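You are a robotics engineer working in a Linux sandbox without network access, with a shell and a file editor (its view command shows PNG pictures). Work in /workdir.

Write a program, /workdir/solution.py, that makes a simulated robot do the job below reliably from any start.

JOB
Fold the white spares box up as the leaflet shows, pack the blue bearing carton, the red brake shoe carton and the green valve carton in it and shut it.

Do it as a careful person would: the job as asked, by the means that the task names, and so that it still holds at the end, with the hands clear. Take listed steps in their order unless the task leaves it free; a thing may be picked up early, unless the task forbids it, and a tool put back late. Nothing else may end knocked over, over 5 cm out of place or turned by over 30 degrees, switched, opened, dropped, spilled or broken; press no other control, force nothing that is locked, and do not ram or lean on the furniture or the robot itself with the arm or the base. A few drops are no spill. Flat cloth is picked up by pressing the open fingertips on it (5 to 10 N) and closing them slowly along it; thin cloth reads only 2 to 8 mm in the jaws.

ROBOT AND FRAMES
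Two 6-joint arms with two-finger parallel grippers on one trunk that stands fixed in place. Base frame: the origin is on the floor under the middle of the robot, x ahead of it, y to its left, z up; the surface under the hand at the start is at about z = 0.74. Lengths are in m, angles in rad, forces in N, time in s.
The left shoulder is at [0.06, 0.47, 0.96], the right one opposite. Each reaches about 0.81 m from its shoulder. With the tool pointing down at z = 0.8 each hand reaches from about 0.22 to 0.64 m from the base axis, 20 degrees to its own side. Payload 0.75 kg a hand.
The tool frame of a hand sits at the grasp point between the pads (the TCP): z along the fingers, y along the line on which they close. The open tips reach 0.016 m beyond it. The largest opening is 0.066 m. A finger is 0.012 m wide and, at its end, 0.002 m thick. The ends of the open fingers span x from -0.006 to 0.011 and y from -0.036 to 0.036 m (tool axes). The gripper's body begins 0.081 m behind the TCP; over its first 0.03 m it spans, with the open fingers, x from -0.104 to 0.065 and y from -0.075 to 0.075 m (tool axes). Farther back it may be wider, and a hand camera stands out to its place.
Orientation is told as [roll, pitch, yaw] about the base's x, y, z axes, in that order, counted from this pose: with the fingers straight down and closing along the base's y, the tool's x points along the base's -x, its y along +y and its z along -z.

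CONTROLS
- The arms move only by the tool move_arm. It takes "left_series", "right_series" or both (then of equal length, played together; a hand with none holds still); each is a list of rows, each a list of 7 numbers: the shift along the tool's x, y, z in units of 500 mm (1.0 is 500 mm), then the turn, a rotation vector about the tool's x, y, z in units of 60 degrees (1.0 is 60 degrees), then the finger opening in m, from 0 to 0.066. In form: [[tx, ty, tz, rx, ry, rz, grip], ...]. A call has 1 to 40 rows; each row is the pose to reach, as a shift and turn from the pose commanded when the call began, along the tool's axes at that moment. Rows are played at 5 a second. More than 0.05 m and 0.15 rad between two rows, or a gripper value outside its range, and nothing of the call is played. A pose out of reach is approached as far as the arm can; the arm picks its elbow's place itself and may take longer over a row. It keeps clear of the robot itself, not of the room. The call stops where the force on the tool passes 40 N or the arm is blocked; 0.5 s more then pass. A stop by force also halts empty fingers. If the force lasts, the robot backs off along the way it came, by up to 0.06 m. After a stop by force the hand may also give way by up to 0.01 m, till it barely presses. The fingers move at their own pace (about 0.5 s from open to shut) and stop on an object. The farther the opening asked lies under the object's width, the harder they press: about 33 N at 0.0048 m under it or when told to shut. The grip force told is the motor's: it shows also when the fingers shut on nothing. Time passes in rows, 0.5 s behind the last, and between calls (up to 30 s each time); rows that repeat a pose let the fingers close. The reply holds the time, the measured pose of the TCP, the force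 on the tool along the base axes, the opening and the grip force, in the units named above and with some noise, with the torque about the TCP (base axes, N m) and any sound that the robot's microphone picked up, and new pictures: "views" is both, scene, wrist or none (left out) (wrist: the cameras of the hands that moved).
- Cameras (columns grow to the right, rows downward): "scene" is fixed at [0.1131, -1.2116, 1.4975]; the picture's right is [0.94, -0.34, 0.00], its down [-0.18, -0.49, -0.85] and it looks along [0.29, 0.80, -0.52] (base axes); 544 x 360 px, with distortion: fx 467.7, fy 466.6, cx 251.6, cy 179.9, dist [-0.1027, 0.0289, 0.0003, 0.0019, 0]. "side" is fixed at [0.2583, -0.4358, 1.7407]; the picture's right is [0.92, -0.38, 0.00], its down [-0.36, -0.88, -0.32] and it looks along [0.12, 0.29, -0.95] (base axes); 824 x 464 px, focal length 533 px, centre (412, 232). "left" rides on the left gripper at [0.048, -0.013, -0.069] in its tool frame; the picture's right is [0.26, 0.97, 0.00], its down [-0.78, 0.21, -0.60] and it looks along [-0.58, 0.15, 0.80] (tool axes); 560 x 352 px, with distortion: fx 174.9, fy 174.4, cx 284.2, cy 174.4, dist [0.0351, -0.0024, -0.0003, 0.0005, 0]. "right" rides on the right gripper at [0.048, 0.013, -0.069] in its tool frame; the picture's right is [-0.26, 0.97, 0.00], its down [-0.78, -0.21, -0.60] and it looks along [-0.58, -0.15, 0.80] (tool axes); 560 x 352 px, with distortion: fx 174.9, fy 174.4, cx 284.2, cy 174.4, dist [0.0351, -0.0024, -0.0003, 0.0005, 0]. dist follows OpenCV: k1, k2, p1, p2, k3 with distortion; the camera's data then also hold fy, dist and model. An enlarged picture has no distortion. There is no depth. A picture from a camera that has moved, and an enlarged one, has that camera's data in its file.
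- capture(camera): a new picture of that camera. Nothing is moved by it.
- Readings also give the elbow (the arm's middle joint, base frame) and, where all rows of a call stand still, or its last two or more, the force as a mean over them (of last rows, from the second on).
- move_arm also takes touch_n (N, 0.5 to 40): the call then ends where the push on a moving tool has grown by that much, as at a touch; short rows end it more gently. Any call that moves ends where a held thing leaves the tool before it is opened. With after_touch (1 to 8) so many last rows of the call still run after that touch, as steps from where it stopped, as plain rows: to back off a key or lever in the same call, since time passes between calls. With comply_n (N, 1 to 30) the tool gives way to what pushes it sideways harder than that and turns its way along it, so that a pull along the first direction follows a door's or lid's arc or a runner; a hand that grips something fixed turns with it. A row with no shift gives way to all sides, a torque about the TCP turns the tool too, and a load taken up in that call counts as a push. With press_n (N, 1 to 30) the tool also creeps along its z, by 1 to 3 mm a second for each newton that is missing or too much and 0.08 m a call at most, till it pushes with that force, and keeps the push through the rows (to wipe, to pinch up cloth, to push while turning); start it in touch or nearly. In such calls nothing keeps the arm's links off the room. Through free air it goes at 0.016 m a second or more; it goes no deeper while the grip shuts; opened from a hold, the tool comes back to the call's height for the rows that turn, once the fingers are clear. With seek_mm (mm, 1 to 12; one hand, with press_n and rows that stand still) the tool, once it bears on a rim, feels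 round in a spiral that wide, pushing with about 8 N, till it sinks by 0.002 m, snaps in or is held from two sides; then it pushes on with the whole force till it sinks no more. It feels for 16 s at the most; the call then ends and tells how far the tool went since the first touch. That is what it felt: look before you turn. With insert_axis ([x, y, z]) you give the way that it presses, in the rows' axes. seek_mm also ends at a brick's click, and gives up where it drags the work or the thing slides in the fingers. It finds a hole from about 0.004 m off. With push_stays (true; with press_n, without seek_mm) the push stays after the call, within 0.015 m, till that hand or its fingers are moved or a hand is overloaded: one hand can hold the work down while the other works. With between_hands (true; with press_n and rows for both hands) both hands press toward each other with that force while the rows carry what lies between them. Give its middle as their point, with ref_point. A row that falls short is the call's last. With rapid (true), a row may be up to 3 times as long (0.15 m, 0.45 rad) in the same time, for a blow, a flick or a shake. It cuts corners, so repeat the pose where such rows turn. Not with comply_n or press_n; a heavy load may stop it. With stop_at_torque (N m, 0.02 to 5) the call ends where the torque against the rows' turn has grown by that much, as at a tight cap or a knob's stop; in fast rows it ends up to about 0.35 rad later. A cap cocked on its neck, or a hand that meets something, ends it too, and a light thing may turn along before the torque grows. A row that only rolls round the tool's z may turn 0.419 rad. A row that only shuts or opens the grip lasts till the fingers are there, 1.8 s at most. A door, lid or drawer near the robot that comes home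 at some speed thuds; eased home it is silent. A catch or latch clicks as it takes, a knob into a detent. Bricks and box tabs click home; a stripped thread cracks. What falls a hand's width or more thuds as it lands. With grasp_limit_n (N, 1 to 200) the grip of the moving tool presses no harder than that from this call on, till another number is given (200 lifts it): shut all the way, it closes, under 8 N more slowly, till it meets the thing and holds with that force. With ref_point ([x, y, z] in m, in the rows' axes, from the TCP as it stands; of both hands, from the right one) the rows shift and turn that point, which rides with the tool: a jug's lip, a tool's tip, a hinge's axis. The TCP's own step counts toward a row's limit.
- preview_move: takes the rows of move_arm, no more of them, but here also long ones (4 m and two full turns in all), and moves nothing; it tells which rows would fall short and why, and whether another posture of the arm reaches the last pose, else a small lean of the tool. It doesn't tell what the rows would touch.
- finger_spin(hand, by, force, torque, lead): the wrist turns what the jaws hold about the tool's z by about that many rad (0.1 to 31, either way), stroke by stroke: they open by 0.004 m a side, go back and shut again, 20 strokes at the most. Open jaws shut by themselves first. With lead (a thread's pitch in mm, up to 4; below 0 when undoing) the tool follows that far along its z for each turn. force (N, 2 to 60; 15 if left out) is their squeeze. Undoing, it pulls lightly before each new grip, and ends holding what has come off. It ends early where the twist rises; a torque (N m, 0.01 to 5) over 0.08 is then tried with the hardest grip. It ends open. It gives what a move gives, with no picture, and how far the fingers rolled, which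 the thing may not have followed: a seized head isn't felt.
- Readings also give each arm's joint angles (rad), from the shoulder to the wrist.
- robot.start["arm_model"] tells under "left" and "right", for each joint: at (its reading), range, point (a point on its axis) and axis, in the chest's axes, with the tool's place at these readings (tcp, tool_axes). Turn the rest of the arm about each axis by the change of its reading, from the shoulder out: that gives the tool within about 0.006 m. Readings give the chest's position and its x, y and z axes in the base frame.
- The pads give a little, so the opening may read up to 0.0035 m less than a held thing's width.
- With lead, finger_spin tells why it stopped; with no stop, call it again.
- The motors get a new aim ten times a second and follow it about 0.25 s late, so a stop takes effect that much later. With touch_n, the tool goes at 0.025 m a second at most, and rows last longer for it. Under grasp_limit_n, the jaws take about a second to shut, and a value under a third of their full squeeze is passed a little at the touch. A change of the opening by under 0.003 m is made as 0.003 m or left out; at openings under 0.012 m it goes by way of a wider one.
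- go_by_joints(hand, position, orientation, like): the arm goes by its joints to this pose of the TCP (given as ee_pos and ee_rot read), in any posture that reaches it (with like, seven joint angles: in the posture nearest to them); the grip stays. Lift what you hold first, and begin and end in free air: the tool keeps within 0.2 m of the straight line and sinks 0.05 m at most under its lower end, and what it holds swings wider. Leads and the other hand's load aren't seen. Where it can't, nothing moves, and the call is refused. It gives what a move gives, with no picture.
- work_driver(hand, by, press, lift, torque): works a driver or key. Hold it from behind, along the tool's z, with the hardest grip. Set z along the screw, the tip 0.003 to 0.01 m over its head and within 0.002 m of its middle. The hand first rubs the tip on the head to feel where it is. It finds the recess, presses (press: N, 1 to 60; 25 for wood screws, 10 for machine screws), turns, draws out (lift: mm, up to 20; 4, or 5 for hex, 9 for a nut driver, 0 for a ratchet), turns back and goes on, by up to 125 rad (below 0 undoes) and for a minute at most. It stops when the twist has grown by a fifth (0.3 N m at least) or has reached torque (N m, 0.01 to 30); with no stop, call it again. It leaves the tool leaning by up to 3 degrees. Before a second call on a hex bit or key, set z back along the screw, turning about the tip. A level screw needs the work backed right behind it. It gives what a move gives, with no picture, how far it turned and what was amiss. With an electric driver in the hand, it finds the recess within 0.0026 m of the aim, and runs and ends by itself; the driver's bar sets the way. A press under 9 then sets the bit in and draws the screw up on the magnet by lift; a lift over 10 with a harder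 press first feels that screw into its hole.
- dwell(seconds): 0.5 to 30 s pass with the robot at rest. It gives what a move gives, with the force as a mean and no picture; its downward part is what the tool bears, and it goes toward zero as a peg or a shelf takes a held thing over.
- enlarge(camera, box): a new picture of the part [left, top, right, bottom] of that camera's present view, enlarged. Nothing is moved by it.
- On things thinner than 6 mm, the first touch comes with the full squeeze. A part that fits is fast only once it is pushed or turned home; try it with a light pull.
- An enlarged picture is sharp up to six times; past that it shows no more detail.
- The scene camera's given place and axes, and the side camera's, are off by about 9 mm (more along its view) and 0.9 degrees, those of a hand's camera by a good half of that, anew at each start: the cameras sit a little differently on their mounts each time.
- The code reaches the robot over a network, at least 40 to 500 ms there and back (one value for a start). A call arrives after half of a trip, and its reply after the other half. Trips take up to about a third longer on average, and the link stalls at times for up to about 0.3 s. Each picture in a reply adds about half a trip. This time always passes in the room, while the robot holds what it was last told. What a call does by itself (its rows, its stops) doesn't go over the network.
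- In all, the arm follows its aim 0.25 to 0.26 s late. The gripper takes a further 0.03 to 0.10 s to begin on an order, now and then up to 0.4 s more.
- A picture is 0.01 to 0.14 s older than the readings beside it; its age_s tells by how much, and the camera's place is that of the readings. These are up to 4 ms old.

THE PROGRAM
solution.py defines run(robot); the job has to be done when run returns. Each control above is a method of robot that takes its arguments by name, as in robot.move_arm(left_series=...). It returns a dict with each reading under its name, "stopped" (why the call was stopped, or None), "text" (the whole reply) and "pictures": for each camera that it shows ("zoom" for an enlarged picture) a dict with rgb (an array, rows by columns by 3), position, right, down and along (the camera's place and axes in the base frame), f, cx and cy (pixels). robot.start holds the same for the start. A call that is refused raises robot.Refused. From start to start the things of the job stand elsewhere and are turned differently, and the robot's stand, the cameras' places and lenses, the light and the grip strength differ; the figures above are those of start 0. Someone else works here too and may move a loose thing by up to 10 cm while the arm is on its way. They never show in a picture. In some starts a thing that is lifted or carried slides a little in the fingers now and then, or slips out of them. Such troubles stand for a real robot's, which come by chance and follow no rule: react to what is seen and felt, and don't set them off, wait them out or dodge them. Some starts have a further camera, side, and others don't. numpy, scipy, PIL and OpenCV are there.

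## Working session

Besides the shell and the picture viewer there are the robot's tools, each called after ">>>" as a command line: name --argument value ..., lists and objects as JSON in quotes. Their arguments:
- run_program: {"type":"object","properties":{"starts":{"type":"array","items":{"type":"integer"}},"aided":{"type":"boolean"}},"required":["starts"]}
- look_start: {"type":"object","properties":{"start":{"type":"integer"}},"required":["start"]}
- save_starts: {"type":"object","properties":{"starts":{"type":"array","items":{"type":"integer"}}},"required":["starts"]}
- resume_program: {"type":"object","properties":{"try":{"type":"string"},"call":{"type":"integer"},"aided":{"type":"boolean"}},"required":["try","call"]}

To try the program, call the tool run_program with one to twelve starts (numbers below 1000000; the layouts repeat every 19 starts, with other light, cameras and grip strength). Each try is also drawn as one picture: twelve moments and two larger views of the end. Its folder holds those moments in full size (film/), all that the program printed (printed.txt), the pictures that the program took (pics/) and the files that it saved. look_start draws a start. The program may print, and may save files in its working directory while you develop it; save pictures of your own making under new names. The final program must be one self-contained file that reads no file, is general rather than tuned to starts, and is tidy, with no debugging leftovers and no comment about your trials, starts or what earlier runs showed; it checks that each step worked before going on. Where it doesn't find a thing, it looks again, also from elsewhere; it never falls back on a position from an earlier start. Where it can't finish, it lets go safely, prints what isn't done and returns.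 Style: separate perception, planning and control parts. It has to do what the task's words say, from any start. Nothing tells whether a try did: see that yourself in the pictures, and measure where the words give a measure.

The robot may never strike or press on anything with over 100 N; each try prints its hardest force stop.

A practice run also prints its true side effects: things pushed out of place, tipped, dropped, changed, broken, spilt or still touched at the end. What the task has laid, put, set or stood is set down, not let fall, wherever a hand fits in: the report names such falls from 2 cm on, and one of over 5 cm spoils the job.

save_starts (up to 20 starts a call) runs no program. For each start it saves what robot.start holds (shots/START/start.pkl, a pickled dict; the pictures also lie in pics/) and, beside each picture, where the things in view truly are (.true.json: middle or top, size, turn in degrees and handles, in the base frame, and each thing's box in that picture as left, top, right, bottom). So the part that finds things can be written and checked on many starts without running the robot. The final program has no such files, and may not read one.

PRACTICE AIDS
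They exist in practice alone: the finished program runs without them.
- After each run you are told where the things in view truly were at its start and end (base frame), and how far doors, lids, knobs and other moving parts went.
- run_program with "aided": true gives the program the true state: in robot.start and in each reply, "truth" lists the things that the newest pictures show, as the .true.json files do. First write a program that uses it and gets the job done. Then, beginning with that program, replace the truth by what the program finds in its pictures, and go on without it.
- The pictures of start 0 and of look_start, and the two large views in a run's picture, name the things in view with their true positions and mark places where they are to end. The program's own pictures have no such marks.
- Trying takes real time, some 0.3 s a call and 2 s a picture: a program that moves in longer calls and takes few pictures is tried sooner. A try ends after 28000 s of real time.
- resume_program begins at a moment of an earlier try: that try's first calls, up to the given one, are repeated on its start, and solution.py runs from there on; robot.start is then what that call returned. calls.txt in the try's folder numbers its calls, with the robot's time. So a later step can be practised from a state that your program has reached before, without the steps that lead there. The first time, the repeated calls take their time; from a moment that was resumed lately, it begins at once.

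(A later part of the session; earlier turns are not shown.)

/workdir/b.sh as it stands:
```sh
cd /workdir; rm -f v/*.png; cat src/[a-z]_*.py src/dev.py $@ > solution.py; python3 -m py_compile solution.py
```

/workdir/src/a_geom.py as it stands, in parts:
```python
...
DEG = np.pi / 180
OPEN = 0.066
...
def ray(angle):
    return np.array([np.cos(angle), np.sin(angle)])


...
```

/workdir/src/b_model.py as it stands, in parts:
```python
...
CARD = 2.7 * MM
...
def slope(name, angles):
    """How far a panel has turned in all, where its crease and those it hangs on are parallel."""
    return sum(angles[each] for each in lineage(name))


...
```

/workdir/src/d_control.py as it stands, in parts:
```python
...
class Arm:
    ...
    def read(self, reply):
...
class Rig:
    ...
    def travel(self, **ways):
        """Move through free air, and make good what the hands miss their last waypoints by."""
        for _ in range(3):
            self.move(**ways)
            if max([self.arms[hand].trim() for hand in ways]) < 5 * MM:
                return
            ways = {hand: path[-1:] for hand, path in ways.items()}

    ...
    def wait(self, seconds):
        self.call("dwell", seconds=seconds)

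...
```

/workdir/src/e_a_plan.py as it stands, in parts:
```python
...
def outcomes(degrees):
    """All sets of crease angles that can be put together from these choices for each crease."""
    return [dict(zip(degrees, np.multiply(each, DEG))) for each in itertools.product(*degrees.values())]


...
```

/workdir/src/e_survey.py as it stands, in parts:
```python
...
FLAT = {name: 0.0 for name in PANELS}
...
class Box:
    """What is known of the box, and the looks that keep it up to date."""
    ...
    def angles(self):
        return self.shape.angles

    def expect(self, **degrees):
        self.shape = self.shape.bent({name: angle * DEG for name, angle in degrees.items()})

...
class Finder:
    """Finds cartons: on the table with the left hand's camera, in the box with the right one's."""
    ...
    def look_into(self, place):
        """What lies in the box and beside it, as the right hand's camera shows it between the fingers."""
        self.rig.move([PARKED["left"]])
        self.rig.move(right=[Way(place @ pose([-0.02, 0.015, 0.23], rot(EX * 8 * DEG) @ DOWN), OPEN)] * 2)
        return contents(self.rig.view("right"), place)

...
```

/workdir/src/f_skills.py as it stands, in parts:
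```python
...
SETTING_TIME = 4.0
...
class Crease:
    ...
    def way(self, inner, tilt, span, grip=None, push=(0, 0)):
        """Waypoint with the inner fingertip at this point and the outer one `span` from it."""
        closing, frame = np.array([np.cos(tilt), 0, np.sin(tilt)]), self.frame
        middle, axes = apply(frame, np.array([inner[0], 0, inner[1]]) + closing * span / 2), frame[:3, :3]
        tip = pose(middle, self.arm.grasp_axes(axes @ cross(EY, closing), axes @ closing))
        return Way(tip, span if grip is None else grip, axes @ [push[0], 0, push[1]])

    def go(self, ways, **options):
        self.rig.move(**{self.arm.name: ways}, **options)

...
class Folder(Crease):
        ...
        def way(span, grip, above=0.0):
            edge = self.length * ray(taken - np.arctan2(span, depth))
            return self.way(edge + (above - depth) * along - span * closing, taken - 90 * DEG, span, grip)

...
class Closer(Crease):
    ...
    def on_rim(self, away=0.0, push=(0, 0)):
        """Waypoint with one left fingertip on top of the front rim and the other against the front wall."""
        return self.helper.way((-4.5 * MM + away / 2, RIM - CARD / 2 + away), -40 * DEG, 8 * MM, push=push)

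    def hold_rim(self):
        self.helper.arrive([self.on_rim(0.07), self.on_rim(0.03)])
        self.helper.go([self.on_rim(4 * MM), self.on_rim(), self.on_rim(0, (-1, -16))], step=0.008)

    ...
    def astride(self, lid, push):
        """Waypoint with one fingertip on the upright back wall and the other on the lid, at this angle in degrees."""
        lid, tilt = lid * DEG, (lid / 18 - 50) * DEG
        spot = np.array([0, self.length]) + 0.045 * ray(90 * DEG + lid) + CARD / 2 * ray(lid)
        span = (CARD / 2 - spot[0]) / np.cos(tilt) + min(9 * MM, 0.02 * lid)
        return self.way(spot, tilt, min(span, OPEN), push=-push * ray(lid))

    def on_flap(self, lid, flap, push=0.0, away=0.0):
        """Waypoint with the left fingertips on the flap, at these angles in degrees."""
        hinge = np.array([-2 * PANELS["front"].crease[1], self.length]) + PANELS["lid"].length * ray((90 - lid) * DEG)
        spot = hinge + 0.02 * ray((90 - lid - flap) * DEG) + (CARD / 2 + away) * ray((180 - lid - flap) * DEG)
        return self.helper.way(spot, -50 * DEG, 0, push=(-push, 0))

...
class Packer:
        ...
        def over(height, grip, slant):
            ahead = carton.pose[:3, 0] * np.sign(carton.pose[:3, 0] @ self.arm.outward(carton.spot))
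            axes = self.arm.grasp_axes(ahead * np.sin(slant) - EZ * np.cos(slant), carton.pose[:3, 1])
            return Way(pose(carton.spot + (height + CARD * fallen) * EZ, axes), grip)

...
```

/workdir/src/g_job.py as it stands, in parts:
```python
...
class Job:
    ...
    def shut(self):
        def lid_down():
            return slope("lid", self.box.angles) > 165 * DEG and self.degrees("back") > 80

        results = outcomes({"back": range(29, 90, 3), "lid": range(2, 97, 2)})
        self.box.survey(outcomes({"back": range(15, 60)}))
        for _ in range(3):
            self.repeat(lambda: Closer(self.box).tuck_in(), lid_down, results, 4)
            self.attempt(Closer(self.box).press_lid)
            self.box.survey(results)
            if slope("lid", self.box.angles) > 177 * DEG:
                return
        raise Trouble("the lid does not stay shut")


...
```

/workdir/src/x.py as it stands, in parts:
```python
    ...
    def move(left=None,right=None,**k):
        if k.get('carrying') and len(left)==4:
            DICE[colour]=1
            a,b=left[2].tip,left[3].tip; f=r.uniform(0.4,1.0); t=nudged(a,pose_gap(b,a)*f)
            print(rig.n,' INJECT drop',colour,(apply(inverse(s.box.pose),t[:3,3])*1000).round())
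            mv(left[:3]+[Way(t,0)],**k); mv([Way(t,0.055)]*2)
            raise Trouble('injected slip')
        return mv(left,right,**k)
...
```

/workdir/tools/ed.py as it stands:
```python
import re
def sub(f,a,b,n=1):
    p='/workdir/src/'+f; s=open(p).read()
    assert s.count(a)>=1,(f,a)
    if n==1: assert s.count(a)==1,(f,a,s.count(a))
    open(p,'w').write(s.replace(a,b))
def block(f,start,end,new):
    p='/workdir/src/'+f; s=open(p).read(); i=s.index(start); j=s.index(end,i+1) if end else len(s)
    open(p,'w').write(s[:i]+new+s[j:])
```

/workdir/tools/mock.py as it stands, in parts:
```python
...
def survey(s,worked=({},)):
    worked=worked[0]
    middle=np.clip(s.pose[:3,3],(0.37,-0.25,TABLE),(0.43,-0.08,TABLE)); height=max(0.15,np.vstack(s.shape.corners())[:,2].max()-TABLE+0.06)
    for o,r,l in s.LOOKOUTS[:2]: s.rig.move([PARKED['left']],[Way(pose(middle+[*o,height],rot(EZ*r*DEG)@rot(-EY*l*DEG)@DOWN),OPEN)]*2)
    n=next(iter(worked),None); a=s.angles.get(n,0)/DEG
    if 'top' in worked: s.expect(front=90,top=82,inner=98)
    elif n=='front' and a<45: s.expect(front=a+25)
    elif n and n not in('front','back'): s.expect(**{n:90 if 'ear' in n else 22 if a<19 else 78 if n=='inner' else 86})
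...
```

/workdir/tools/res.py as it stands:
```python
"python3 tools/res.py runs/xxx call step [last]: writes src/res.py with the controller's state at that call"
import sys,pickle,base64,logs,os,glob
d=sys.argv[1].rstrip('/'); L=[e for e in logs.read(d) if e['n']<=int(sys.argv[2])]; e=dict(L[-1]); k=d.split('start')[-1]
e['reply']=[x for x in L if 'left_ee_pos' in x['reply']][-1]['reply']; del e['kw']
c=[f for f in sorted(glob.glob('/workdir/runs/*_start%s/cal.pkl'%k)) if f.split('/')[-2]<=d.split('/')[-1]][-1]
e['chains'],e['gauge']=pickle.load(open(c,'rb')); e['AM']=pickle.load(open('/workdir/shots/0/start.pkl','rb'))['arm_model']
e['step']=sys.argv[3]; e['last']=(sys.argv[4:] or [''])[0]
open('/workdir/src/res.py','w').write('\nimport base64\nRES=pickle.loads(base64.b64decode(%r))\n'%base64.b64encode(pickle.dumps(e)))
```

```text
truly, at the end (base frame, m): white spares box middle [0.38, -0.084, 0.741], turned -167.0 degrees; blue bearing carton middle [0.341, -0.063, 0.752], turned -77.0 degrees; white spares box inside top [0.38, -0.086, 0.743], turned -167.0 degrees; red brake shoe carton middle [0.408, -0.06, 0.752], turned 103.0 degrees; green valve carton middle [0.367, -0.127, 0.752], turned -77.0 degrees; white spares box back wall middle [0.398, -0.165, 0.768], turned to 87.9 degrees (shut 90.0, open 0.0); grey hip guide middle [0.335, 0.372, 0.781], turned -90.0 degrees; white spares box lid middle [0.382, -0.091, 0.791], turned to 94.5 degrees (shut 90.0, open 0.0); white spares box right back ear middle [0.327, -0.177, 0.768], turned to 89.8 degrees (shut 90.0, open 0.0); white spares box left back ear middle [0.468, -0.145, 0.768], turned to 89.8 degrees (shut 90.0, open 0.0); white spares box right lid wing middle [0.286, -0.11, 0.771], turned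 to 88.1 degrees (shut 90.0, open 0.0); white spares box right side middle [0.281, -0.107, 0.768], turned to 89.7 degrees (shut 90.0, open 0.0); green foam cell middle [0.31, 0.445, 0.768], turned -88.0 degrees; white spares box left lid wing middle [0.476, -0.067, 0.771], turned to 88.1 degrees (shut 90.0, open 0.0); white spares box wall top middle [0.363, -0.008, 0.795], turned to 83.9 degrees (shut 90.0, open 0.0); white spares box left side middle [0.479, -0.062, 0.768], turned to 89.7 degrees (shut 90.0, open 0.0)
truly, parts that move: white spares box right side turns from 90 (shut) to 0 (open) degrees: 0 at the start, 0 to 145.8 on the way, 89.7 at the end; white spares box right front ear turns from 90 (shut) to 0 (open) degrees: -0 at the start, -22.3 to 154.3 on the way, 89.6 at the end; white spares box right back ear turns from 90 (shut) to 0 (open) degrees: 0 at the start, -22.6 to 153.6 on the way, 89.8 at the end; white spares box front wall turns from 90 (shut) to 0 (open) degrees: -0 at the start, -2.6 to 90.6 on the way, 89.5 at the end; white spares box back wall turns from 90 (shut) to 0 (open) degrees: -0 at the start, -0.4 to 90.5 on the way, 87.9 at the end; white spares box wall top turns from 90 (shut) to 0 (open) degrees: -0 at the start, -0.2 to 86.3 on the way, 83.9 at the end; white spares box inner wall turns from 90 (shut) to 0 (open) degrees: -0 at the start, -0 to 138.6 on the way, 95.3 at the end; white spares box right lid wing turns from 90 (shut) to 0 (open) degrees: 0 at the start, 0 to 146.8 on the way, 88.1 at the end

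start 218: the program ran to its end; ended at 1897 s after 840 calls; force stops 0; side effects: spares valves was dropped, not set down; green valve carton was let fall 7 cm into its place; picture: runs/062_start218/film.png
truly, at the start (base frame, m): white spares box middle [0.42, -0.123, 0.741], turned 168.0 degrees; blue bearing carton middle [0.577, 0.089, 0.749], turned 13.0 degrees; white spares box inside top [0.419, -0.125, 0.743], turned 168.0 degrees; red brake shoe carton middle [0.442, 0.21, 0.749], turned 23.0 degrees; green valve carton middle [0.593, 0.209, 0.749], turned -141.0 degrees; white spares box right side middle [0.294, -0.096, 0.741], turned to 0.0 degrees (shut 90.0, open 0.0); white spares box right back ear middle [0.272, -0.202, 0.741], turned to 0.0 degrees (shut 90.0, open 0.0); white spares box back wall middle [0.397, -0.229, 0.741], turned to -0.0 degrees (shut 90.0, open 0.0); white spares box right front ear middle [0.317, 0.009, 0.741], turned to -0.0 degrees (shut 90.0, open 0.0); white spares box front wall middle [0.442, -0.017, 0.741], turned to -0.0 degrees (shut 90.0, open 0.0); white spares box wall top middle [0.448, 0.012, 0.741], turned to -0.0 degrees (shut 90.0, open 0.0); grey hip guide middle [0.335, 0.372, 0.781], turned -90.0 degrees; white spares box right lid wing middle [0.26, -0.309, 0.741], turned to 0.0 degrees (shut 90.0, open 0.0); white spares box inner wall middle [0.454, 0.041, 0.741], turned to -0.0 degrees (shut 90.0, open 0.0); white spares box lid middle [0.376, -0.33, 0.741], turned to 0.0 degrees (shut 90.0, open 0.0); white spares box left side middle [0.545, -0.149, 0.741], turned to 0.0 degrees (shut 90.0, open 0.0)
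truly, at the end (base frame, m): white spares box middle [0.38, -0.082, 0.741], turned -168.0 degrees; blue bearing carton middle [0.341, -0.058, 0.752], turned -78.0 degrees; white spares box inside top [0.38, -0.084, 0.743], turned -168.0 degrees; red brake shoe carton middle [0.41, -0.055, 0.752], turned -78.0 degrees; green valve carton middle [0.37, -0.126, 0.752], turned 102.0 degrees; white spares box back wall middle [0.398, -0.163, 0.768], turned to 87.9 degrees (shut 90.0, open 0.0); grey hip guide middle [0.335, 0.372, 0.781], turned -90.0 degrees; white spares box lid middle [0.382, -0.089, 0.791], turned to 94.4 degrees (shut 90.0, open 0.0); white spares box right back ear middle [0.326, -0.174, 0.768], turned to 89.8 degrees (shut 90.0, open 0.0); white spares box left back ear middle [0.468, -0.143, 0.768], turned to 90.0 degrees (shut 90.0, open 0.0); white spares box right lid wing middle [0.286, -0.107, 0.771], turned to 88.1 degrees (shut 90.0, open 0.0); white spares box right side middle [0.281, -0.104, 0.768], turned to 89.7 degrees (shut 90.0, open 0.0); green foam cell middle [0.31, 0.445, 0.768], turned -88.0 degrees; white spares box left lid wing middle [0.476, -0.065, 0.771], turned to 88.1 degrees (shut 90.0, open 0.0); white spares box wall top middle [0.363, -0.005, 0.795], turned to 84.1 degrees (shut 90.0, open 0.0); white spares box left side middle [0.479, -0.06, 0.768], turned to 89.7 degrees (shut 90.0, open 0.0)
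truly, parts that move: white spares box right side turns from 90 (shut) to 0 (open) degrees: 0 at the start, 0 to 142.5 on the way, 89.7 at the end; white spares box right back ear turns from 90 (shut) to 0 (open) degrees: 0 at the start, -13.7 to 153.7 on the way, 89.8 at the end; white spares box back wall turns from 90 (shut) to 0 (open) degrees: -0 at the start, -0.6 to 90.5 on the way, 87.9 at the end; white spares box right front ear turns from 90 (shut) to 0 (open) degrees: -0 at the start, -13.5 to 153.9 on the way, 89.6 at the end; white spares box front wall turns from 90 (shut) to 0 (open) degrees: -0 at the start, -1.5 to 90.6 on the way, 89.5 at the end; white spares box wall top turns from 90 (shut) to 0 (open) degrees: -0 at the start, -0.2 to 87.1 on the way, 84.1 at the end; white spares box right lid wing turns from 90 (shut) to 0 (open) degrees: 0 at the start, 0 to 145.9 on the way, 88.1 at the end; white spares box inner wall turns from 90 (shut) to 0 (open) degrees: -0 at the start, -0 to 137.8 on the way, 95.1 at the end

start 219: the program ran to its end; ended at 1289 s after 685 calls; force stops 0; side effects: none; picture: runs/062_start219/film.png
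truly, at the start (base frame, m): white spares box middle [0.429, -0.116, 0.741], turned 162.0 degrees; blue bearing carton middle [0.37, 0.15, 0.749], turned 15.0 degrees; white spares box inside top [0.428, -0.118, 0.743], turned 162.0 degrees; red brake shoe carton middle [0.39, 0.242, 0.749], turned 164.0 degrees; green valve carton middle [0.52, 0.217, 0.749], turned 27.0 degrees; white spares box right side middle [0.307, -0.076, 0.741], turned to 0.0 degrees (shut 90.0, open 0.0); grey hip guide middle [0.335, 0.372, 0.781], turned -90.0 degrees; white spares box right back ear middle [0.273, -0.178, 0.741], turned to 0.0 degrees (shut 90.0, open 0.0); white spares box back wall middle [0.395, -0.219, 0.741], turned to -0.0 degrees (shut 90.0, open 0.0); white spares box right front ear middle [0.341, 0.026, 0.741], turned to -0.0 degrees (shut 90.0, open 0.0); grey hip guide middle [0.48, 0.372, 0.781], turned -90.0 degrees; white spares box front wall middle [0.463, -0.013, 0.741], turned to -0.0 degrees (shut 90.0, open 0.0); white spares box wall top middle [0.472, 0.015, 0.741], turned to -0.0 degrees (shut 90.0, open 0.0); white spares box right lid wing middle [0.25, -0.283, 0.741], turned to 0.0 degrees (shut 90.0, open 0.0); green foam cell middle [0.31, 0.445, 0.768], turned -88.0 degrees; white spares box inner wall middle [0.481, 0.043, 0.741], turned to -0.0 degrees (shut 90.0, open 0.0)
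truly, at the end (base frame, m): white spares box middle [0.383, -0.081, 0.741], turned -167.0 degrees; blue bearing carton middle [0.345, -0.062, 0.752], turned -76.0 degrees; white spares box inside top [0.383, -0.082, 0.743], turned -167.0 degrees; red brake shoe carton middle [0.412, -0.057, 0.752], turned -77.0 degrees; green valve carton middle [0.37, -0.128, 0.752], turned -77.0 degrees; white spares box back wall middle [0.402, -0.161, 0.768], turned to 87.7 degrees (shut 90.0, open 0.0); white spares box lid middle [0.384, -0.088, 0.792], turned to 94.0 degrees (shut 90.0, open 0.0); grey hip guide middle [0.335, 0.372, 0.781], turned -90.0 degrees; white spares box right back ear middle [0.33, -0.174, 0.768], turned to 89.5 degrees (shut 90.0, open 0.0); white spares box left back ear middle [0.471, -0.141, 0.768], turned to 89.5 degrees (shut 90.0, open 0.0); white spares box right lid wing middle [0.289, -0.107, 0.772], turned to 88.1 degrees (shut 90.0, open 0.0); white spares box right side middle [0.284, -0.104, 0.768], turned to 89.7 degrees (shut 90.0, open 0.0); green foam cell middle [0.31, 0.445, 0.768], turned -88.0 degrees; white spares box left lid wing middle [0.479, -0.063, 0.772], turned to 88.1 degrees (shut 90.0, open 0.0); white spares box wall top middle [0.365, -0.004, 0.795], turned to 84.2 degrees (shut 90.0, open 0.0); grey hip guide middle [0.48, 0.372, 0.781], turned -90.0 degrees
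truly, parts that move: white spares box right side turns from 90 (shut) to 0 (open) degrees: 0 at the start, 0 to 143.1 on the way, 89.7 at the end; white spares box right back ear turns from 90 (shut) to 0 (open) degrees: 0 at the start, -14.8 to 154.6 on the way, 89.5 at the end; white spares box back wall turns from 90 (shut) to 0 (open) degrees: -0 at the start, -0.6 to 90.5 on the way, 87.7 at the end; white spares box right front ear turns from 90 (shut) to 0 (open) degrees: -0 at the start, -14.6 to 153.2 on the way, 89.6 at the end; white spares box front wall turns from 90 (shut) to 0 (open) degrees: -0 at the start, -2.5 to 90.6 on the way, 89.5 at the end; white spares box wall top turns from 90 (shut) to 0 (open) degrees: -0 at the start, -0.4 to 85.9 on the way, 84.2 at the end; white spares box right lid wing turns from 90 (shut) to 0 (open) degrees: 0 at the start, 0 to 146.1 on the way, 88.1 at the end; white spares box inner wall turns from 90 (shut) to 0 (open) degrees: -0 at the start, -0 to 136.4 on the way, 94.9 at the end

start 220: the program ran to its end; ended at 1723 s after 684 calls; force stops 0; side effects: none; picture: runs/062_start220/film.png
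truly, at the start (base frame, m): white spares box middle [0.388, -0.193, 0.741], turned -168.0 degrees; blue bearing carton middle [0.476, 0.068, 0.749], turned -160.0 degrees; white spares box inside top [0.389, -0.195, 0.743], turned -168.0 degrees; red brake shoe carton middle [0.321, 0.146, 0.749], turned -36.0 degrees; green valve carton middle [0.495, 0.155, 0.749], turned 14.0 degrees; white spares box back wall middle [0.411, -0.299, 0.741], turned to -0.0 degrees (shut 90.0, open 0.0); white spares box left back ear middle [0.536, -0.271, 0.741], turned to 0.0 degrees (shut 90.0, open 0.0); white spares box left side middle [0.513, -0.166, 0.741], turned to 0.0 degrees (shut 90.0, open 0.0); grey hip guide middle [0.335, 0.272, 0.781], turned -90.0 degrees; white spares box inner wall middle [0.352, -0.03, 0.741], turned to -0.0 degrees (shut 90.0, open 0.0); white spares box lid middle [0.433, -0.4, 0.741], turned to 0.0 degrees (shut 90.0, open 0.0); white spares box front wall middle [0.365, -0.087, 0.741], turned to -0.0 degrees (shut 90.0, open 0.0); white spares box right back ear middle [0.286, -0.326, 0.741], turned to 0.0 degrees (shut 90.0, open 0.0); white spares box left lid wing middle [0.549, -0.378, 0.741], turned to 0.0 degrees (shut 90.0, open 0.0); white spares box right side middle [0.263, -0.221, 0.741], turned to 0.0 degrees (shut 90.0, open 0.0); white spares box wall top middle [0.359, -0.058, 0.741], turned to -0.0 degrees (shut 90.0, open 0.0)
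truly, at the end (base frame, m): white spares box middle [0.392, -0.088, 0.741], turned -168.0 degrees; blue bearing carton middle [0.353, -0.063, 0.752], turned 101.0 degrees; white spares box inside top [0.392, -0.09, 0.743], turned -168.0 degrees; red brake shoe carton middle [0.422, -0.062, 0.752], turned 102.0 degrees; green valve carton middle [0.375, -0.129, 0.752], turned -79.0 degrees; white spares box lid flap middle [0.403, -0.141, 0.944], turned to 34.3 degrees (shut 90.0, open 0.0); white spares box right lid wing middle [0.311, -0.179, 0.854], turned to 86.9 degrees (shut 90.0, open 0.0); white spares box lid middle [0.411, -0.179, 0.857], turned to 54.3 degrees (shut 90.0, open 0.0); white spares box wall top middle [0.376, -0.011, 0.795], turned to 84.9 degrees (shut 90.0, open 0.0); grey hip guide middle [0.335, 0.272, 0.781], turned -90.0 degrees; white spares box right side middle [0.292, -0.109, 0.768], turned to 89.1 degrees (shut 90.0, open 0.0); white spares box right front ear middle [0.305, -0.026, 0.768], turned to 89.6 degrees (shut 90.0, open 0.0); green foam cell middle [0.31, 0.345, 0.768], turned -88.0 degrees; white spares box inner wall middle [0.377, -0.015, 0.769], turned to 94.3 degrees (shut 90.0, open 0.0); white spares box front wall middle [0.375, -0.008, 0.768], turned to 89.5 degrees (shut 90.0, open 0.0); white spares box right back ear middle [0.337, -0.18, 0.768], turned to 88.4 degrees (shut 90.0, open 0.0)
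truly, parts that move: white spares box back wall turns from 90 (shut) to 0 (open) degrees: -0 at the start, -0.2 to 90.5 on the way, 51.9 at the end; white spares box left back ear turns from 90 (shut) to 0 (open) degrees: 0 at the start, -21 to 154.2 on the way, 88.5 at the end; white spares box left side turns from 90 (shut) to 0 (open) degrees: 0 at the start, 0 to 145.2 on the way, 89.1 at the end; white spares box inner wall turns from 90 (shut) to 0 (open) degrees: -0 at the start, -0 to 139.1 on the way, 94.3 at the end; white spares box lid turns from 90 (shut) to 0 (open) degrees: 0 at the start, -0.2 to 88.7 on the way, 54.3 at the end; white spares box front wall turns from 90 (shut) to 0 (open) degrees: -0 at the start, -0.9 to 90.6 on the way, 89.5 at the end; white spares box right back ear turns from 90 (shut) to 0 (open) degrees: 0 at the start, -19.7 to 153.8 on the way, 88.4 at the end; white spares box left lid wing turns from 90 (shut) to 0 (open) degrees: 0 at the start, 0 to 146.6 on the way, 87 at the end

start 221: the program ran to its end; ended at 1493 s after 702 calls; force stops 1, the hardest at 40 N; side effects: none; picture: runs/062_start221/film.png
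truly, at the start (base frame, m): white spares box middle [0.399, -0.092, 0.741], turned -170.0 degrees; blue bearing carton middle [0.573, 0.081, 0.749], turned -76.0 degrees; white spares box inside top [0.399, -0.094, 0.743], turned -170.0 degrees; red brake shoe carton middle [0.368, 0.18, 0.749], turned -60.0 degrees; green valve carton middle [0.508, 0.16, 0.749], turned 95.0 degrees; white spares box right side middle [0.273, -0.114, 0.741], turned to 0.0 degrees (shut 90.0, open 0.0); white spares box right back ear middle [0.291, -0.22, 0.741], turned to 0.0 degrees (shut 90.0, open 0.0); white spares box back wall middle [0.417, -0.199, 0.741], turned to -0.0 degrees (shut 90.0, open 0.0); white spares box right front ear middle [0.254, -0.008, 0.741], turned to -0.0 degrees (shut 90.0, open 0.0); white spares box inner wall middle [0.37, 0.073, 0.741], turned to -0.0 degrees (shut 90.0, open 0.0); white spares box front wall middle [0.38, 0.014, 0.741], turned to -0.0 degrees (shut 90.0, open 0.0); white spares box right lid wing middle [0.32, -0.324, 0.741], turned to 0.0 degrees (shut 90.0, open 0.0); white spares box wall top middle [0.375, 0.044, 0.741], turned to -0.0 degrees (shut 90.0, open 0.0); grey hip guide middle [0.335, 0.372, 0.781], turned -90.0 degrees; white spares box lid middle [0.435, -0.3, 0.741], turned to 0.0 degrees (shut 90.0, open 0.0); white spares box left side middle [0.525, -0.07, 0.741], turned to 0.0 degrees (shut 90.0, open 0.0)
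truly, at the end (base frame, m): white spares box middle [0.387, -0.08, 0.741], turned -169.0 degrees; blue bearing carton middle [0.349, -0.055, 0.752], turned -79.0 degrees; white spares box inside top [0.387, -0.082, 0.743], turned -169.0 degrees; red brake shoe carton middle [0.418, -0.058, 0.752], turned 101.0 degrees; green valve carton middle [0.371, -0.123, 0.752], turned 101.0 degrees; white spares box lid flap middle [0.397, -0.132, 0.933], turned to 69.9 degrees (shut 90.0, open 0.0); white spares box lid middle [0.404, -0.173, 0.857], turned to 52.9 degrees (shut 90.0, open 0.0); white spares box right lid wing middle [0.304, -0.171, 0.855], turned to 86.7 degrees (shut 90.0, open 0.0); white spares box left lid wing middle [0.497, -0.134, 0.855], turned to 86.7 degrees (shut 90.0, open 0.0); grey hip guide middle [0.335, 0.372, 0.781], turned -90.0 degrees; white spares box right back ear middle [0.33, -0.172, 0.768], turned to 88.4 degrees (shut 90.0, open 0.0); white spares box back wall middle [0.405, -0.177, 0.763], turned to 52.2 degrees (shut 90.0, open 0.0); white spares box left back ear middle [0.473, -0.144, 0.768], turned to 88.4 degrees (shut 90.0, open 0.0); white spares box right side middle [0.287, -0.099, 0.768], turned to 89.1 degrees (shut 90.0, open 0.0); green foam cell middle [0.31, 0.445, 0.768], turned -88.0 degrees; white spares box wall top middle [0.372, -0.003, 0.795], turned to 85.4 degrees (shut 90.0, open 0.0)
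truly, parts that move: white spares box right side turns from 90 (shut) to 0 (open) degrees: 0 at the start, 0 to 143.3 on the way, 89.1 at the end; white spares box right back ear turns from 90 (shut) to 0 (open) degrees: 0 at the start, -15.6 to 154 on the way, 88.4 at the end; white spares box back wall turns from 90 (shut) to 0 (open) degrees: -0 at the start, -0.8 to 90.5 on the way, 52.2 at the end; white spares box right front ear turns from 90 (shut) to 0 (open) degrees: -0 at the start, -15.2 to 153.8 on the way, 89.6 at the end; white spares box inner wall turns from 90 (shut) to 0 (open) degrees: -0 at the start, -0 to 136.9 on the way, 93.8 at the end; white spares box front wall turns from 90 (shut) to 0 (open) degrees: -0 at the start, -2.9 to 90.8 on the way, 89.5 at the end; white spares box right lid wing turns from 90 (shut) to 0 (open) degrees: 0 at the start, 0 to 146 on the way, 86.7 at the end; white spares box wall top turns from 90 (shut) to 0 (open) degrees: -0 at the start, -0.2 to 88.4 on the way, 85.4 at the end
```

```bash
cd /workdir; for d in runs/062_*; do echo $d $(grep -c "INJECT no flap" $d/out.txt) drops $(grep -c "INJECT drop" $d/out.txt) flatfalse $(grep -c "FLAT False" $d/out.txt) $(tail -1 $d/out.txt | cut -c1-80); grep -h "afresh" $d/out.txt | grep -v injected | cut -c1-140; done; grep -h FLAT runs/062_*/out.txt | awk '{split($4,a,"/"); printf "%.2f %s %s %s\n", a[1]/a[2], $4,$5,$6}' | sort -n | head -5
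```

```text
runs/062_start212 1 drops 1 flatfalse 0 Stopped, as the card does not stay as it should: back, lid. Not done: shutting t
Starting this step afresh: stopped in row 7 (right hand): the force on the tool passed its limit at 44 N (the readings are from after the st
runs/062_start213 1 drops 1 flatfalse 0 Stopped, as the card does not stay as it should: back, lid. Not done: shutting t
runs/062_start214 1 drops 2 flatfalse 0 Stopped, as the card does not stay as it should: back, lid. Not done: shutting t
Starting this step afresh: stopped in row 1 (right hand): the force on the tool passed its limit at 40 N (the readings are from after the st
Starting this step afresh: the box has moved
runs/062_start215 1 drops 2 flatfalse 0 Stopped, as the card does not stay as it should: back, lid. Not done: shutting t
Starting this step afresh: the green carton is not in the jaws
Starting this step afresh: the green carton is not in the jaws
Starting this step afresh: the green carton is not in the jaws
Starting this step afresh: stopped in row 7 (left hand): the held thing left the tool; the commanded pose is now the measured one
runs/062_start216 0 drops 3 flatfalse 0 The box is folded, packed and shut.
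Starting this step afresh: stopped in row 5 (left hand): the force on the tool passed its limit at 40 N (the readings are from after the sto
Starting this step afresh: the blue carton is not in the jaws
runs/062_start217 1 drops 2 flatfalse 0 The box is folded, packed and shut.
runs/062_start218 1 drops 1 flatfalse 0 The box is folded, packed and shut.
runs/062_start219 0 drops 1 flatfalse 0 The box is folded, packed and shut.
Starting this step afresh: the red carton is not in the jaws
runs/062_start220 1 drops 1 flatfalse 0 Stopped, as the card does not stay as it should: back, lid. Not done: shutting t
runs/062_start221 1 drops 2 flatfalse 0 Stopped, as the card does not stay as it should: back, lid. Not done: shutting t
Starting this step afresh: the green carton is not in the jaws
Starting this step afresh: stopped in row 5 (right hand): the force on the tool passed its limit at 40 N (the readings are from after the st
Starting this step afresh: the box has moved
Starting this step afresh: the box has moved
0.78 107/137 inner 
0.78 69/88 inner 
0.79 78/99 inner 
0.80 57/71 inner 
0.80 86/107 inner 
```

```bash
cd /workdir && awk '/== shut/{f=1} f' runs/062_start220/out.txt | cut -c1-150 | head -70
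```

```text
== shut call 600 wall 999 cpu 50
604  LOOK True 363/389 err(0.2 0.9 -0.1) back 40/40
604  INJECT no flap push
605 t1353 l(-0 94 85) e(-0 -1 1) g7.8/0
607 t1356 l(0 80 51) e(0 -0 -3) g9.2/4
608 t1360 r(1 -291 102) e(1 1 1) g0.0/23
609 t1366 r(-0 -82 98) e(-0 1 -2) g0.0/23 back 88 lid 3
610 t1369 r(0 -65 63) e(0 4 0) g60.8/0 back 90 lid 48
611 t1372 l(1 101 115) e(1 0 1) g0.0/26 box 0.384 -0.087 11.3 lid 50
612 t1374 r(-1 -59 47) e(-1 4 -2) g65.1/1 box 0.384 -0.084 11.0 lid 68
613 t1376 l(1 96 113) e(1 -0 1) g0.0/26
614 t1378 l(-1 105 71) e(-1 0 0) g0.0/26 r(1 -56 38) e(1 4 -2) g65.1/2 lid 80 flap 69 blue [0.346, -0.059, 0.752] 101.0
615 t1379 l(-1 114 80) e(-1 0 -0) g0.0/26
616 t1381 r(2 -56 33) e(2 4 -0) g65.9/5 F23 lid 86 flap 37 green [0.367, -0.123, 0.752] -79.0
617 t1390 box 0.386 -0.083 11.3 flap 28 red [0.416, -0.058, 0.752] 102.0 tilt 180
618 t1393 r(1 -133 228) e(1 -1 -2) g64.5/0 lid 53 flap 53
619 t1396 back 52
621 t1400 fbe 88
622  LOOK False 35/240 err(-1.9 -1.8 -0.2) back 89/52 lid 92/53 flap 89/53
622  LOOK False 33/240 err(-1.9 -1.8 -0.2) back 89/52 lid 92/53 flap 89/53
622  LOOK False 38/240 err(-1.9 -1.8 -0.2) back 89/52 lid 92/53 flap 89/53
622  LOOK False 37/240 err(-1.9 -1.8 -0.2) back 89/52 lid 92/53 flap 89/53
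624  LOOK True 383/502 err(0.0 0.4 0.2) back 52/52 lid 53/53 flap 89/53
625 t1444 l(1 95 85) e(1 -0 2) g7.0/0
627 t1447 l(1 79 51) e(1 -1 -3) g8.4/4
628 t1451 r(1 -290 101) e(1 1 0) g0.0/24
629 t1457 r(0 -67 61) e(0 1 -2) g60.2/0 back 82 lid 60
630 t1458 r(1 -67 60) e(1 1 -2) g59.9/0
631 t1462 l(1 101 115) e(1 0 1) g0.0/26 box 0.386 -0.085 11.3 inner 93
632 t1464 r(-2 -60 45) e(-2 3 -4) g64.3/1 back 86 lid 76
633 t1467 l(-8 58 99) e(-8 -5 4) g0.0/26
634 t1468 l(-12 61 68) e(-12 -8 6) g0.0/26 r(-1 -58 35) e(-1 2 -5) g64.5/1 back 88 lid 87 flap 41
635 t1471 l(-2 113 83) e(-2 -1 -1) g0.0/26 flap 38
636 t1473 r(-0 -57 32) e(-0 3 -1) g65.9/6 F26 back 90 fbe 90 flap 26
637 t1482 flap 22 green [0.37, -0.124, 0.752] -79.0
638 t1484 r(1 -133 229) e(1 -0 -2) g64.0/0 lid 53 flap 45
639 t1488 back 52
641 t1492 fbe 88
642  LOOK False 75/262 err(-1.5 0.8 -0.4) back 89/52 lid 92/53 flap 89/45
642  LOOK False 75/262 err(-1.5 0.8 -0.4) back 89/52 lid 92/53 flap 89/45
642  LOOK False 78/262 err(-1.5 0.8 -0.4) back 89/52 lid 92/53 flap 89/45
642  LOOK False 75/262 err(-1.5 0.8 -0.4) back 89/52 lid 92/53 flap 89/45
644  LOOK True 383/498 err(0.4 1.0 0.2) back 53/52 lid 53/53 flap 89/45
645 t1542 l(0 95 84) e(0 0 1) g7.6/0
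647 t1546 l(0 80 50) e(0 -0 -3) g8.9/5
648 t1549 r(0 -290 101) e(0 1 -0) g0.0/26
649 t1556 r(0 -67 61) e(0 1 -2) g60.5/0 back 83 lid 61 top 86
650 t1557 r(-0 -66 60) e(-0 2 -2) g60.5/0
651 t1560 l(0 101 114) e(0 0 -0) g0.0/26 lid 62 blue [0.348, -0.062, 0.752] 101.0 red [0.417, -0.061, 0.752] 102.0 tilt 180
652 t1562 r(-2 -59 45) e(-2 4 -5) g64.8/1 back 86 lid 77
653 t1566 l(-10 57 99) e(-10 -7 4) g0.0/26
654 t1568 l(-12 61 67) e(-12 -8 6) g0.0/26 r(-1 -58 34) e(-1 3 -5) g64.8/2 back 88 lid 88 flap 40
655 t1570 l(-2 114 83) e(-2 0 -1) g0.0/26 flap 36
656 t1572 r(1 -57 31) e(1 3 -1) g65.9/4 F25 box 0.388 -0.086 11.7 back 90 flap 18
657 t1580 fbe 90 flap 12
658 t1584 r(1 -133 227) e(1 -0 -3) g64.5/0 lid 54 flap 35
659 t1587 back 52
661 t1591 fbe 88
662  LOOK False 67/265 err(-2.1 0.4 0.1) back 89/52 lid 92/54 flap 89/35
662  LOOK False 69/265 err(-2.1 0.4 0.1) back 89/52 lid 92/54 flap 89/35
662  LOOK False 81/265 err(-2.1 0.4 0.1) back 89/52 lid 92/54 flap 89/35
662  LOOK False 69/265 err(-2.1 0.4 0.1) back 89/52 lid 92/54 flap 89/35
664  LOOK True 382/498 err(0.2 0.7 0.3) back 52/52 lid 55/54 flap 89/35
665 t1641 l(0 95 84) e(0 -0 0) g8.4/0
667 t1644 l(-0 80 50) e(-0 0 -3) g9.5/4 green [0.372, -0.127, 0.752] -79.0
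668 t1648 r(1 -291 101) e(1 1 -0) g0.0/24 blue [0.351, -0.062, 0.752] 101.0
669 t1654 r(0 -68 61) e(0 0 -2) g60.5/0 back 82 lid 60 red [0.42, -0.061, 0.752] 102.0 tilt 180
670 t1656 r(-0 -66 60) e(-0 2 -2) g60.5/0
671 t1659 l(1 100 116) e(1 -1 1) g0.0/25 lid 62
672 t1661 r(-3 -59 45) e(-3 4 -4) g64.8/1 back 86 lid 77
```

```bash
cd /workdir && for k in 216 219; do awk '/== shut/{f=1} f' runs/062_start$k/out.txt | cut -c1-130 | sed -n 5,16p; done; echo; for d in runs/057_* runs/058_*; do awk '/== shut/{f=1} f' $d/out.txt | grep -q INJECT || echo $d $(awk '/== shut/{f=1} f' $d/out.txt | grep -o "flap [0-9]*\b" | tr '\n' ' '); done
```

```text
845 t1527 r(1 -289 102) e(1 2 1) g0.0/20
846 t1532 r(0 -83 100) e(0 0 0) g0.0/19 back 88 lid 4
847 t1535 r(0 -64 64) e(0 5 2) g60.9/1 back 90 lid 47
848 t1538 l(2 99 115) e(2 -1 0) g0.0/21
849 t1540 r(-1 -58 49) e(-1 5 -0) g66.0/1 box 0.380 -0.087 8.8 lid 65
850 t1542 l(0 61 98) e(0 -3 3) g0.0/21 flap 108
851 t1544 l(-5 65 63) e(-5 -4 2) g0.0/21 r(-1 -59 38) e(-1 2 -2) g66.0/0 back 87 lid 83 flap 107
852 t1546 l(-0 113 82) e(-0 -1 -1) g0.0/21 flap 92
853 t1548 r(-1 -57 28) e(-1 2 -5) g66.0/0 lid 95 flap 86
855 t1559 r(1 -133 230) e(1 -1 -0) g66.0/0 ns 90 nw 88
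859  LOOK True 257/261 err(0.6 1.1 0.5) back 88/88 lid 96/95 fs 93/90
860 t1579 r(2 -34 91) e(1 -2 -0) g0.0/21
663 t1227 r(1 -290 102) e(1 2 0) g0.0/26
664 t1232 r(-0 -81 98) e(-0 1 -1) g0.0/26 back 88 lid 4
665 t1235 r(0 -62 64) e(0 6 1) g60.3/1 back 90 lid 47
666 t1238 l(1 99 115) e(1 -1 0) g0.0/26 box 0.383 -0.084 12.8 top 84 lid 50 red [0.412, -0.061, 0.752] -77.0 tilt 180
667 t1240 r(0 -58 48) e(0 5 -1) g64.7/2 box 0.382 -0.081 12.8 lid 66 red [0.412, -0.058, 0.752] -77.0 tilt 180
668 t1242 l(-1 62 97) e(-1 -2 2) g0.0/25 flap 105
669 t1244 l(-4 66 63) e(-4 -3 2) g0.0/26 r(1 -58 37) e(1 2 -2) g65.0/2 back 88 lid 83
670 t1246 l(-1 114 83) e(-1 -0 -1) g0.0/26 lid 85 flap 92
671 t1247 r(2 -58 27) e(2 2 -6) g65.5/4 lid 94 flap 86 fw 88
673 t1258 r(2 -134 230) e(2 -1 0) g64.4/0 ns 90 nw 88 lid 93
677  LOOK True 282/286 err(1.6 -0.1 0.3) top 88/84 back 88/88 lid 94/93
678 t1273 r(1 -34 87) e(1 -3 -4) g0.0/26

runs/057_start101 flap 104 flap 93 flap 85
runs/057_start112 flap 104 flap 106 flap 94 flap 87
runs/057_start28 flap 103 flap 105 flap 93 flap 87
runs/057_start39 flap 105 flap 107 flap 92 flap 87
runs/057_start41 flap 105 flap 93 flap 86
runs/057_start43 flap 101 flap 105 flap 92 flap 86
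runs/057_start44 flap 105 flap 107 flap 94 flap 88
runs/057_start45 flap 104 flap 92 flap 86
runs/057_start49 flap 103 flap 93 flap 85
runs/057_start56 flap 105 flap 107 flap 92 flap 86 flap 88
runs/057_start57 flap 108 flap 92 flap 85
runs/057_start70 flap 104 flap 91 flap 86
runs/058_start201
runs/058_start203
runs/058_start205
runs/058_start206
runs/058_start207 flap 108 flap 114 flap 98 flap 86
runs/058_start208
runs/058_start209 flap 109 flap 92 flap 86
runs/058_start210
runs/058_start211
```

View /workdir/runs/062_start220/film.png

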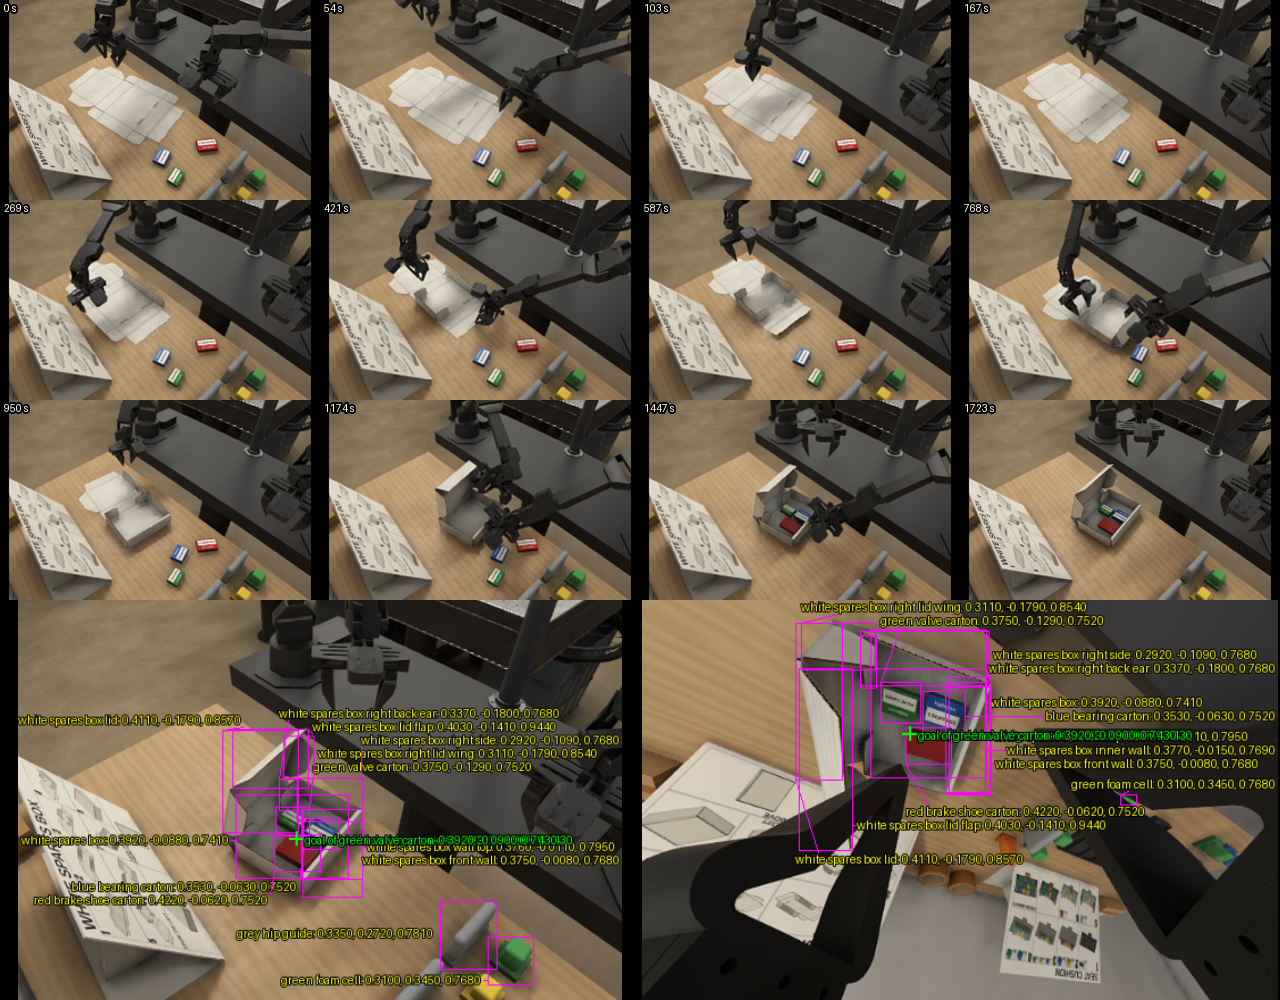

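```bash
cd /workdir && python3 - <<'EOF'
exec(open('tools/ed.py').read())
block('f_skills.py','''    def tuck_in(self):''','''

class Packer:''','''    def swing_over(self):
        """Get behind the back wall, stand it up and tip the lid halfway over. Gives the lid's lead over the fingers."""
        first = min(round(self.box.angles["lid"] / (10 * DEG)) * 10, 50)
        self.rig.travel(right=[self.way((0.21, 0.22), -30 * DEG, 0), self.way((0.21, 0.1), self.SLANT, 0)])
        if first <= 10:
            ways = [self.way(point, self.SLANT, 0) for point in ((0.19, 0.07), (0.08, 0.07), (0.04, 0.09))]
        else:
            wall = np.array([CARD / 2, 0.043])
            ways = [self.way((0.1, wall[1]), self.SLANT, 0)]
            ways += [self.way(wall - span * ray(self.SLANT), self.SLANT, span, push=(-2, 0)) for span in np.linspace(0, 0.05, 6)]
        self.go(ways + [self.astride(first, 1)], step=0.012)
        self.box.expect(back=45, lid=max(first, 24))
        self.go([self.astride(lid, 3) for lid in range(first, 51, 5)])
        return first / 8

    def tuck_in(self):
        """Swing the lid over, and guide its flap in behind the front wall."""
        if self.box.angles["lid"] > 30 * DEG:
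            self.box.survey(outcomes({"flap": range(10, 96, 2)}))
        flap = min(self.box.angles["flap"] / DEG, 84)
        self.hold_rim()
        lead = self.swing_over()
        self.helper.go([self.on_rim()] + [self.helper.way(point, -50 * DEG, 0) for point in ((0.03, 0.065), (0.04, 0.125))],
                       step=0.015)
        self.go([self.astride(lid, 5) for lid in np.linspace(52, 68 - lead, 5)])
        self.helper.go([self.on_flap(67, flap, away=away) for away in (0.035, 0.01)], step=0.015)
        self.helper.go([self.on_flap(67, *stage) for stage in np.linspace((flap, 0), (104, 5), 6)], step=0.005)
        lids = (70, 73, 76, 78, 80)
        self.rig.move([self.on_flap(lid, 104, 5) for lid in lids], [self.astride(lid + 1 - lead / 2, 6) for lid in lids])
        self.helper.go([self.on_flap(80, 98), self.on_flap(78, 80, away=0.04)], step=0.015)
        self.box.expect(back=89, lid=92)
        self.go([self.astride(lid, 8) for lid in (83, 86, 90)] + [self.astride(90, 14)])
        self.rig.wait(2 * SETTING_TIME)
        self.go([self.astride(90, 0), self.way((-0.02, 0.09), -45 * DEG, OPEN), self.way((0.02, 0.24), -20 * DEG, OPEN)])
''')
EOF
cat > /tmp/e.py <<'EOF'

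_sv=Box.survey
def sv(s,w=({},)):
    if list(w[0])==['back']: return
    _sv(s,w)
Box.survey=sv
EOF
python3 tools/res.py runs/062_start220 624 shut; sh b.sh src/res.py /tmp/e.py; python3 tools/mock.py 1
```

```text
The box is folded, packed and shut.
1 mock ok 814 284
```

>>> resume_program --try "062_start220" --call 624 --aided true

```text
start 220: the program ran to its end; ended at 1452 s after 8 calls; force stops 0; side effects: none; picture: runs/063_start220/film.png
truly, at the start (base frame, m): white spares box middle [0.388, -0.193, 0.741], turned -168.0 degrees; blue bearing carton middle [0.476, 0.068, 0.749], turned -160.0 degrees; white spares box inside top [0.389, -0.195, 0.743], turned -168.0 degrees; red brake shoe carton middle [0.321, 0.146, 0.749], turned -36.0 degrees; green valve carton middle [0.495, 0.155, 0.749], turned 14.0 degrees; white spares box back wall middle [0.411, -0.299, 0.741], turned to -0.0 degrees (shut 90.0, open 0.0); white spares box left back ear middle [0.536, -0.271, 0.741], turned to 0.0 degrees (shut 90.0, open 0.0); white spares box left side middle [0.513, -0.166, 0.741], turned to 0.0 degrees (shut 90.0, open 0.0); grey hip guide middle [0.335, 0.272, 0.781], turned -90.0 degrees; white spares box inner wall middle [0.352, -0.03, 0.741], turned to -0.0 degrees (shut 90.0, open 0.0); white spares box lid middle [0.433, -0.4, 0.741], turned to 0.0 degrees (shut 90.0, open 0.0); white spares box front wall middle [0.365, -0.087, 0.741], turned to -0.0 degrees (shut 90.0, open 0.0); white spares box right back ear middle [0.286, -0.326, 0.741], turned to 0.0 degrees (shut 90.0, open 0.0); white spares box left lid wing middle [0.549, -0.378, 0.741], turned to 0.0 degrees (shut 90.0, open 0.0); white spares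 box right side middle [0.263, -0.221, 0.741], turned to 0.0 degrees (shut 90.0, open 0.0); white spares box wall top middle [0.359, -0.058, 0.741], turned to -0.0 degrees (shut 90.0, open 0.0)
truly, at the end (base frame, m): white spares box middle [0.386, -0.084, 0.741], turned -169.0 degrees; blue bearing carton middle [0.347, -0.06, 0.752], turned 101.0 degrees; white spares box inside top [0.386, -0.085, 0.743], turned -169.0 degrees; red brake shoe carton middle [0.416, -0.059, 0.752], turned 102.0 degrees; green valve carton middle [0.368, -0.124, 0.752], turned -79.0 degrees; white spares box lid flap middle [0.416, -0.238, 0.917], turned to 69.5 degrees (shut 90.0, open 0.0); white spares box lid middle [0.416, -0.235, 0.831], turned to 56.4 degrees (shut 90.0, open 0.0); white spares box right lid wing middle [0.316, -0.236, 0.84], turned to 86.6 degrees (shut 90.0, open 0.0); white spares box left lid wing middle [0.508, -0.197, 0.84], turned to 86.8 degrees (shut 90.0, open 0.0); grey hip guide middle [0.335, 0.272, 0.781], turned -90.0 degrees; white spares box right back ear middle [0.33, -0.175, 0.768], turned to 89.8 degrees (shut 90.0, open 0.0); green foam cell middle [0.31, 0.345, 0.768], turned -88.0 degrees; white spares box back wall middle [0.407, -0.189, 0.749], turned to 17.2 degrees (shut 90.0, open 0.0); white spares box left back ear middle [0.472, -0.146, 0.768], turned to 90.0 degrees (shut 90.0, open 0.0); yellow foam cell middle [0.393, 0.345, 0.762], turned -88.0 degrees; white spares box right side middle [0.286, -0.104, 0.768], turned to 89.1 degrees (shut 90.0, open 0.0)
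truly, parts that move: white spares box back wall turns from 90 (shut) to 0 (open) degrees: -0 at the start, -0.2 to 90.5 on the way, 17.2 at the end; white spares box left back ear turns from 90 (shut) to 0 (open) degrees: 0 at the start, -21 to 154.2 on the way, 90 at the end; white spares box left side turns from 90 (shut) to 0 (open) degrees: 0 at the start, 0 to 145.2 on the way, 89.1 at the end; white spares box inner wall turns from 90 (shut) to 0 (open) degrees: -0 at the start, -0 to 139.1 on the way, 92.9 at the end; white spares box lid turns from 90 (shut) to 0 (open) degrees: 0 at the start, -0.2 to 100.9 on the way, 56.4 at the end; white spares box front wall turns from 90 (shut) to 0 (open) degrees: -0 at the start, -0.9 to 90.6 on the way, 89.5 at the end; white spares box right back ear turns from 90 (shut) to 0 (open) degrees: 0 at the start, -19.7 to 153.8 on the way, 89.8 at the end; white spares box left lid wing turns from 90 (shut) to 0 (open) degrees: 0 at the start, 0 to 146.6 on the way, 86.8 at the end
```

```bash
cd /workdir && cut -c1-130 runs/063_start220/out.txt | head -50
```

```text
== shut call 624 wall 797 cpu 1
625 t1434 r(3 -34 90) e(3 -2 -1) g0.0/25 box 0.386 -0.084 11.4 back 34 lid 64 flap 84 blue [0.347, -0.06, 0.752] 101.0 red [0.416,
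626 t1437 r(5 -32 59) e(5 -1 7) g0.0/25 F34 back -0 fbe 97 lid 101 nbe 96 flap 99
628 t1445 r(2 -34 78) e(2 -2 -3) g0.0/25 back 18 fbe 90 lid 81 nbe 90 flap 80
629 t1447 lid 56 flap 70
632  LOOK True 327/376 err(-0.0 1.7 0.1) back 97/17 lid 82/56 flap 89/70
The box is folded, packed and shut.
```

```bash
cd /workdir && python3 - <<'EOF'
exec(open('tools/ed.py').read())
sub('g_job.py','''            if slope("lid", self.box.angles) > 177 * DEG:
''','''            in_view, _ = Finder(self.rig).look_into(self.box.pose)
            if slope("lid", self.box.angles) > 177 * DEG and not in_view:
''')
EOF
cat > /tmp/e.py <<'EOF'

_sv=Box.survey
def sv(s,w=({},)):
    if list(w[0])==['back']: return s.expect(back=52,lid=53)
    _sv(s,w)
Box.survey=sv
EOF
sh b.sh src/res.py /tmp/e.py
```

```text
(no output)
```

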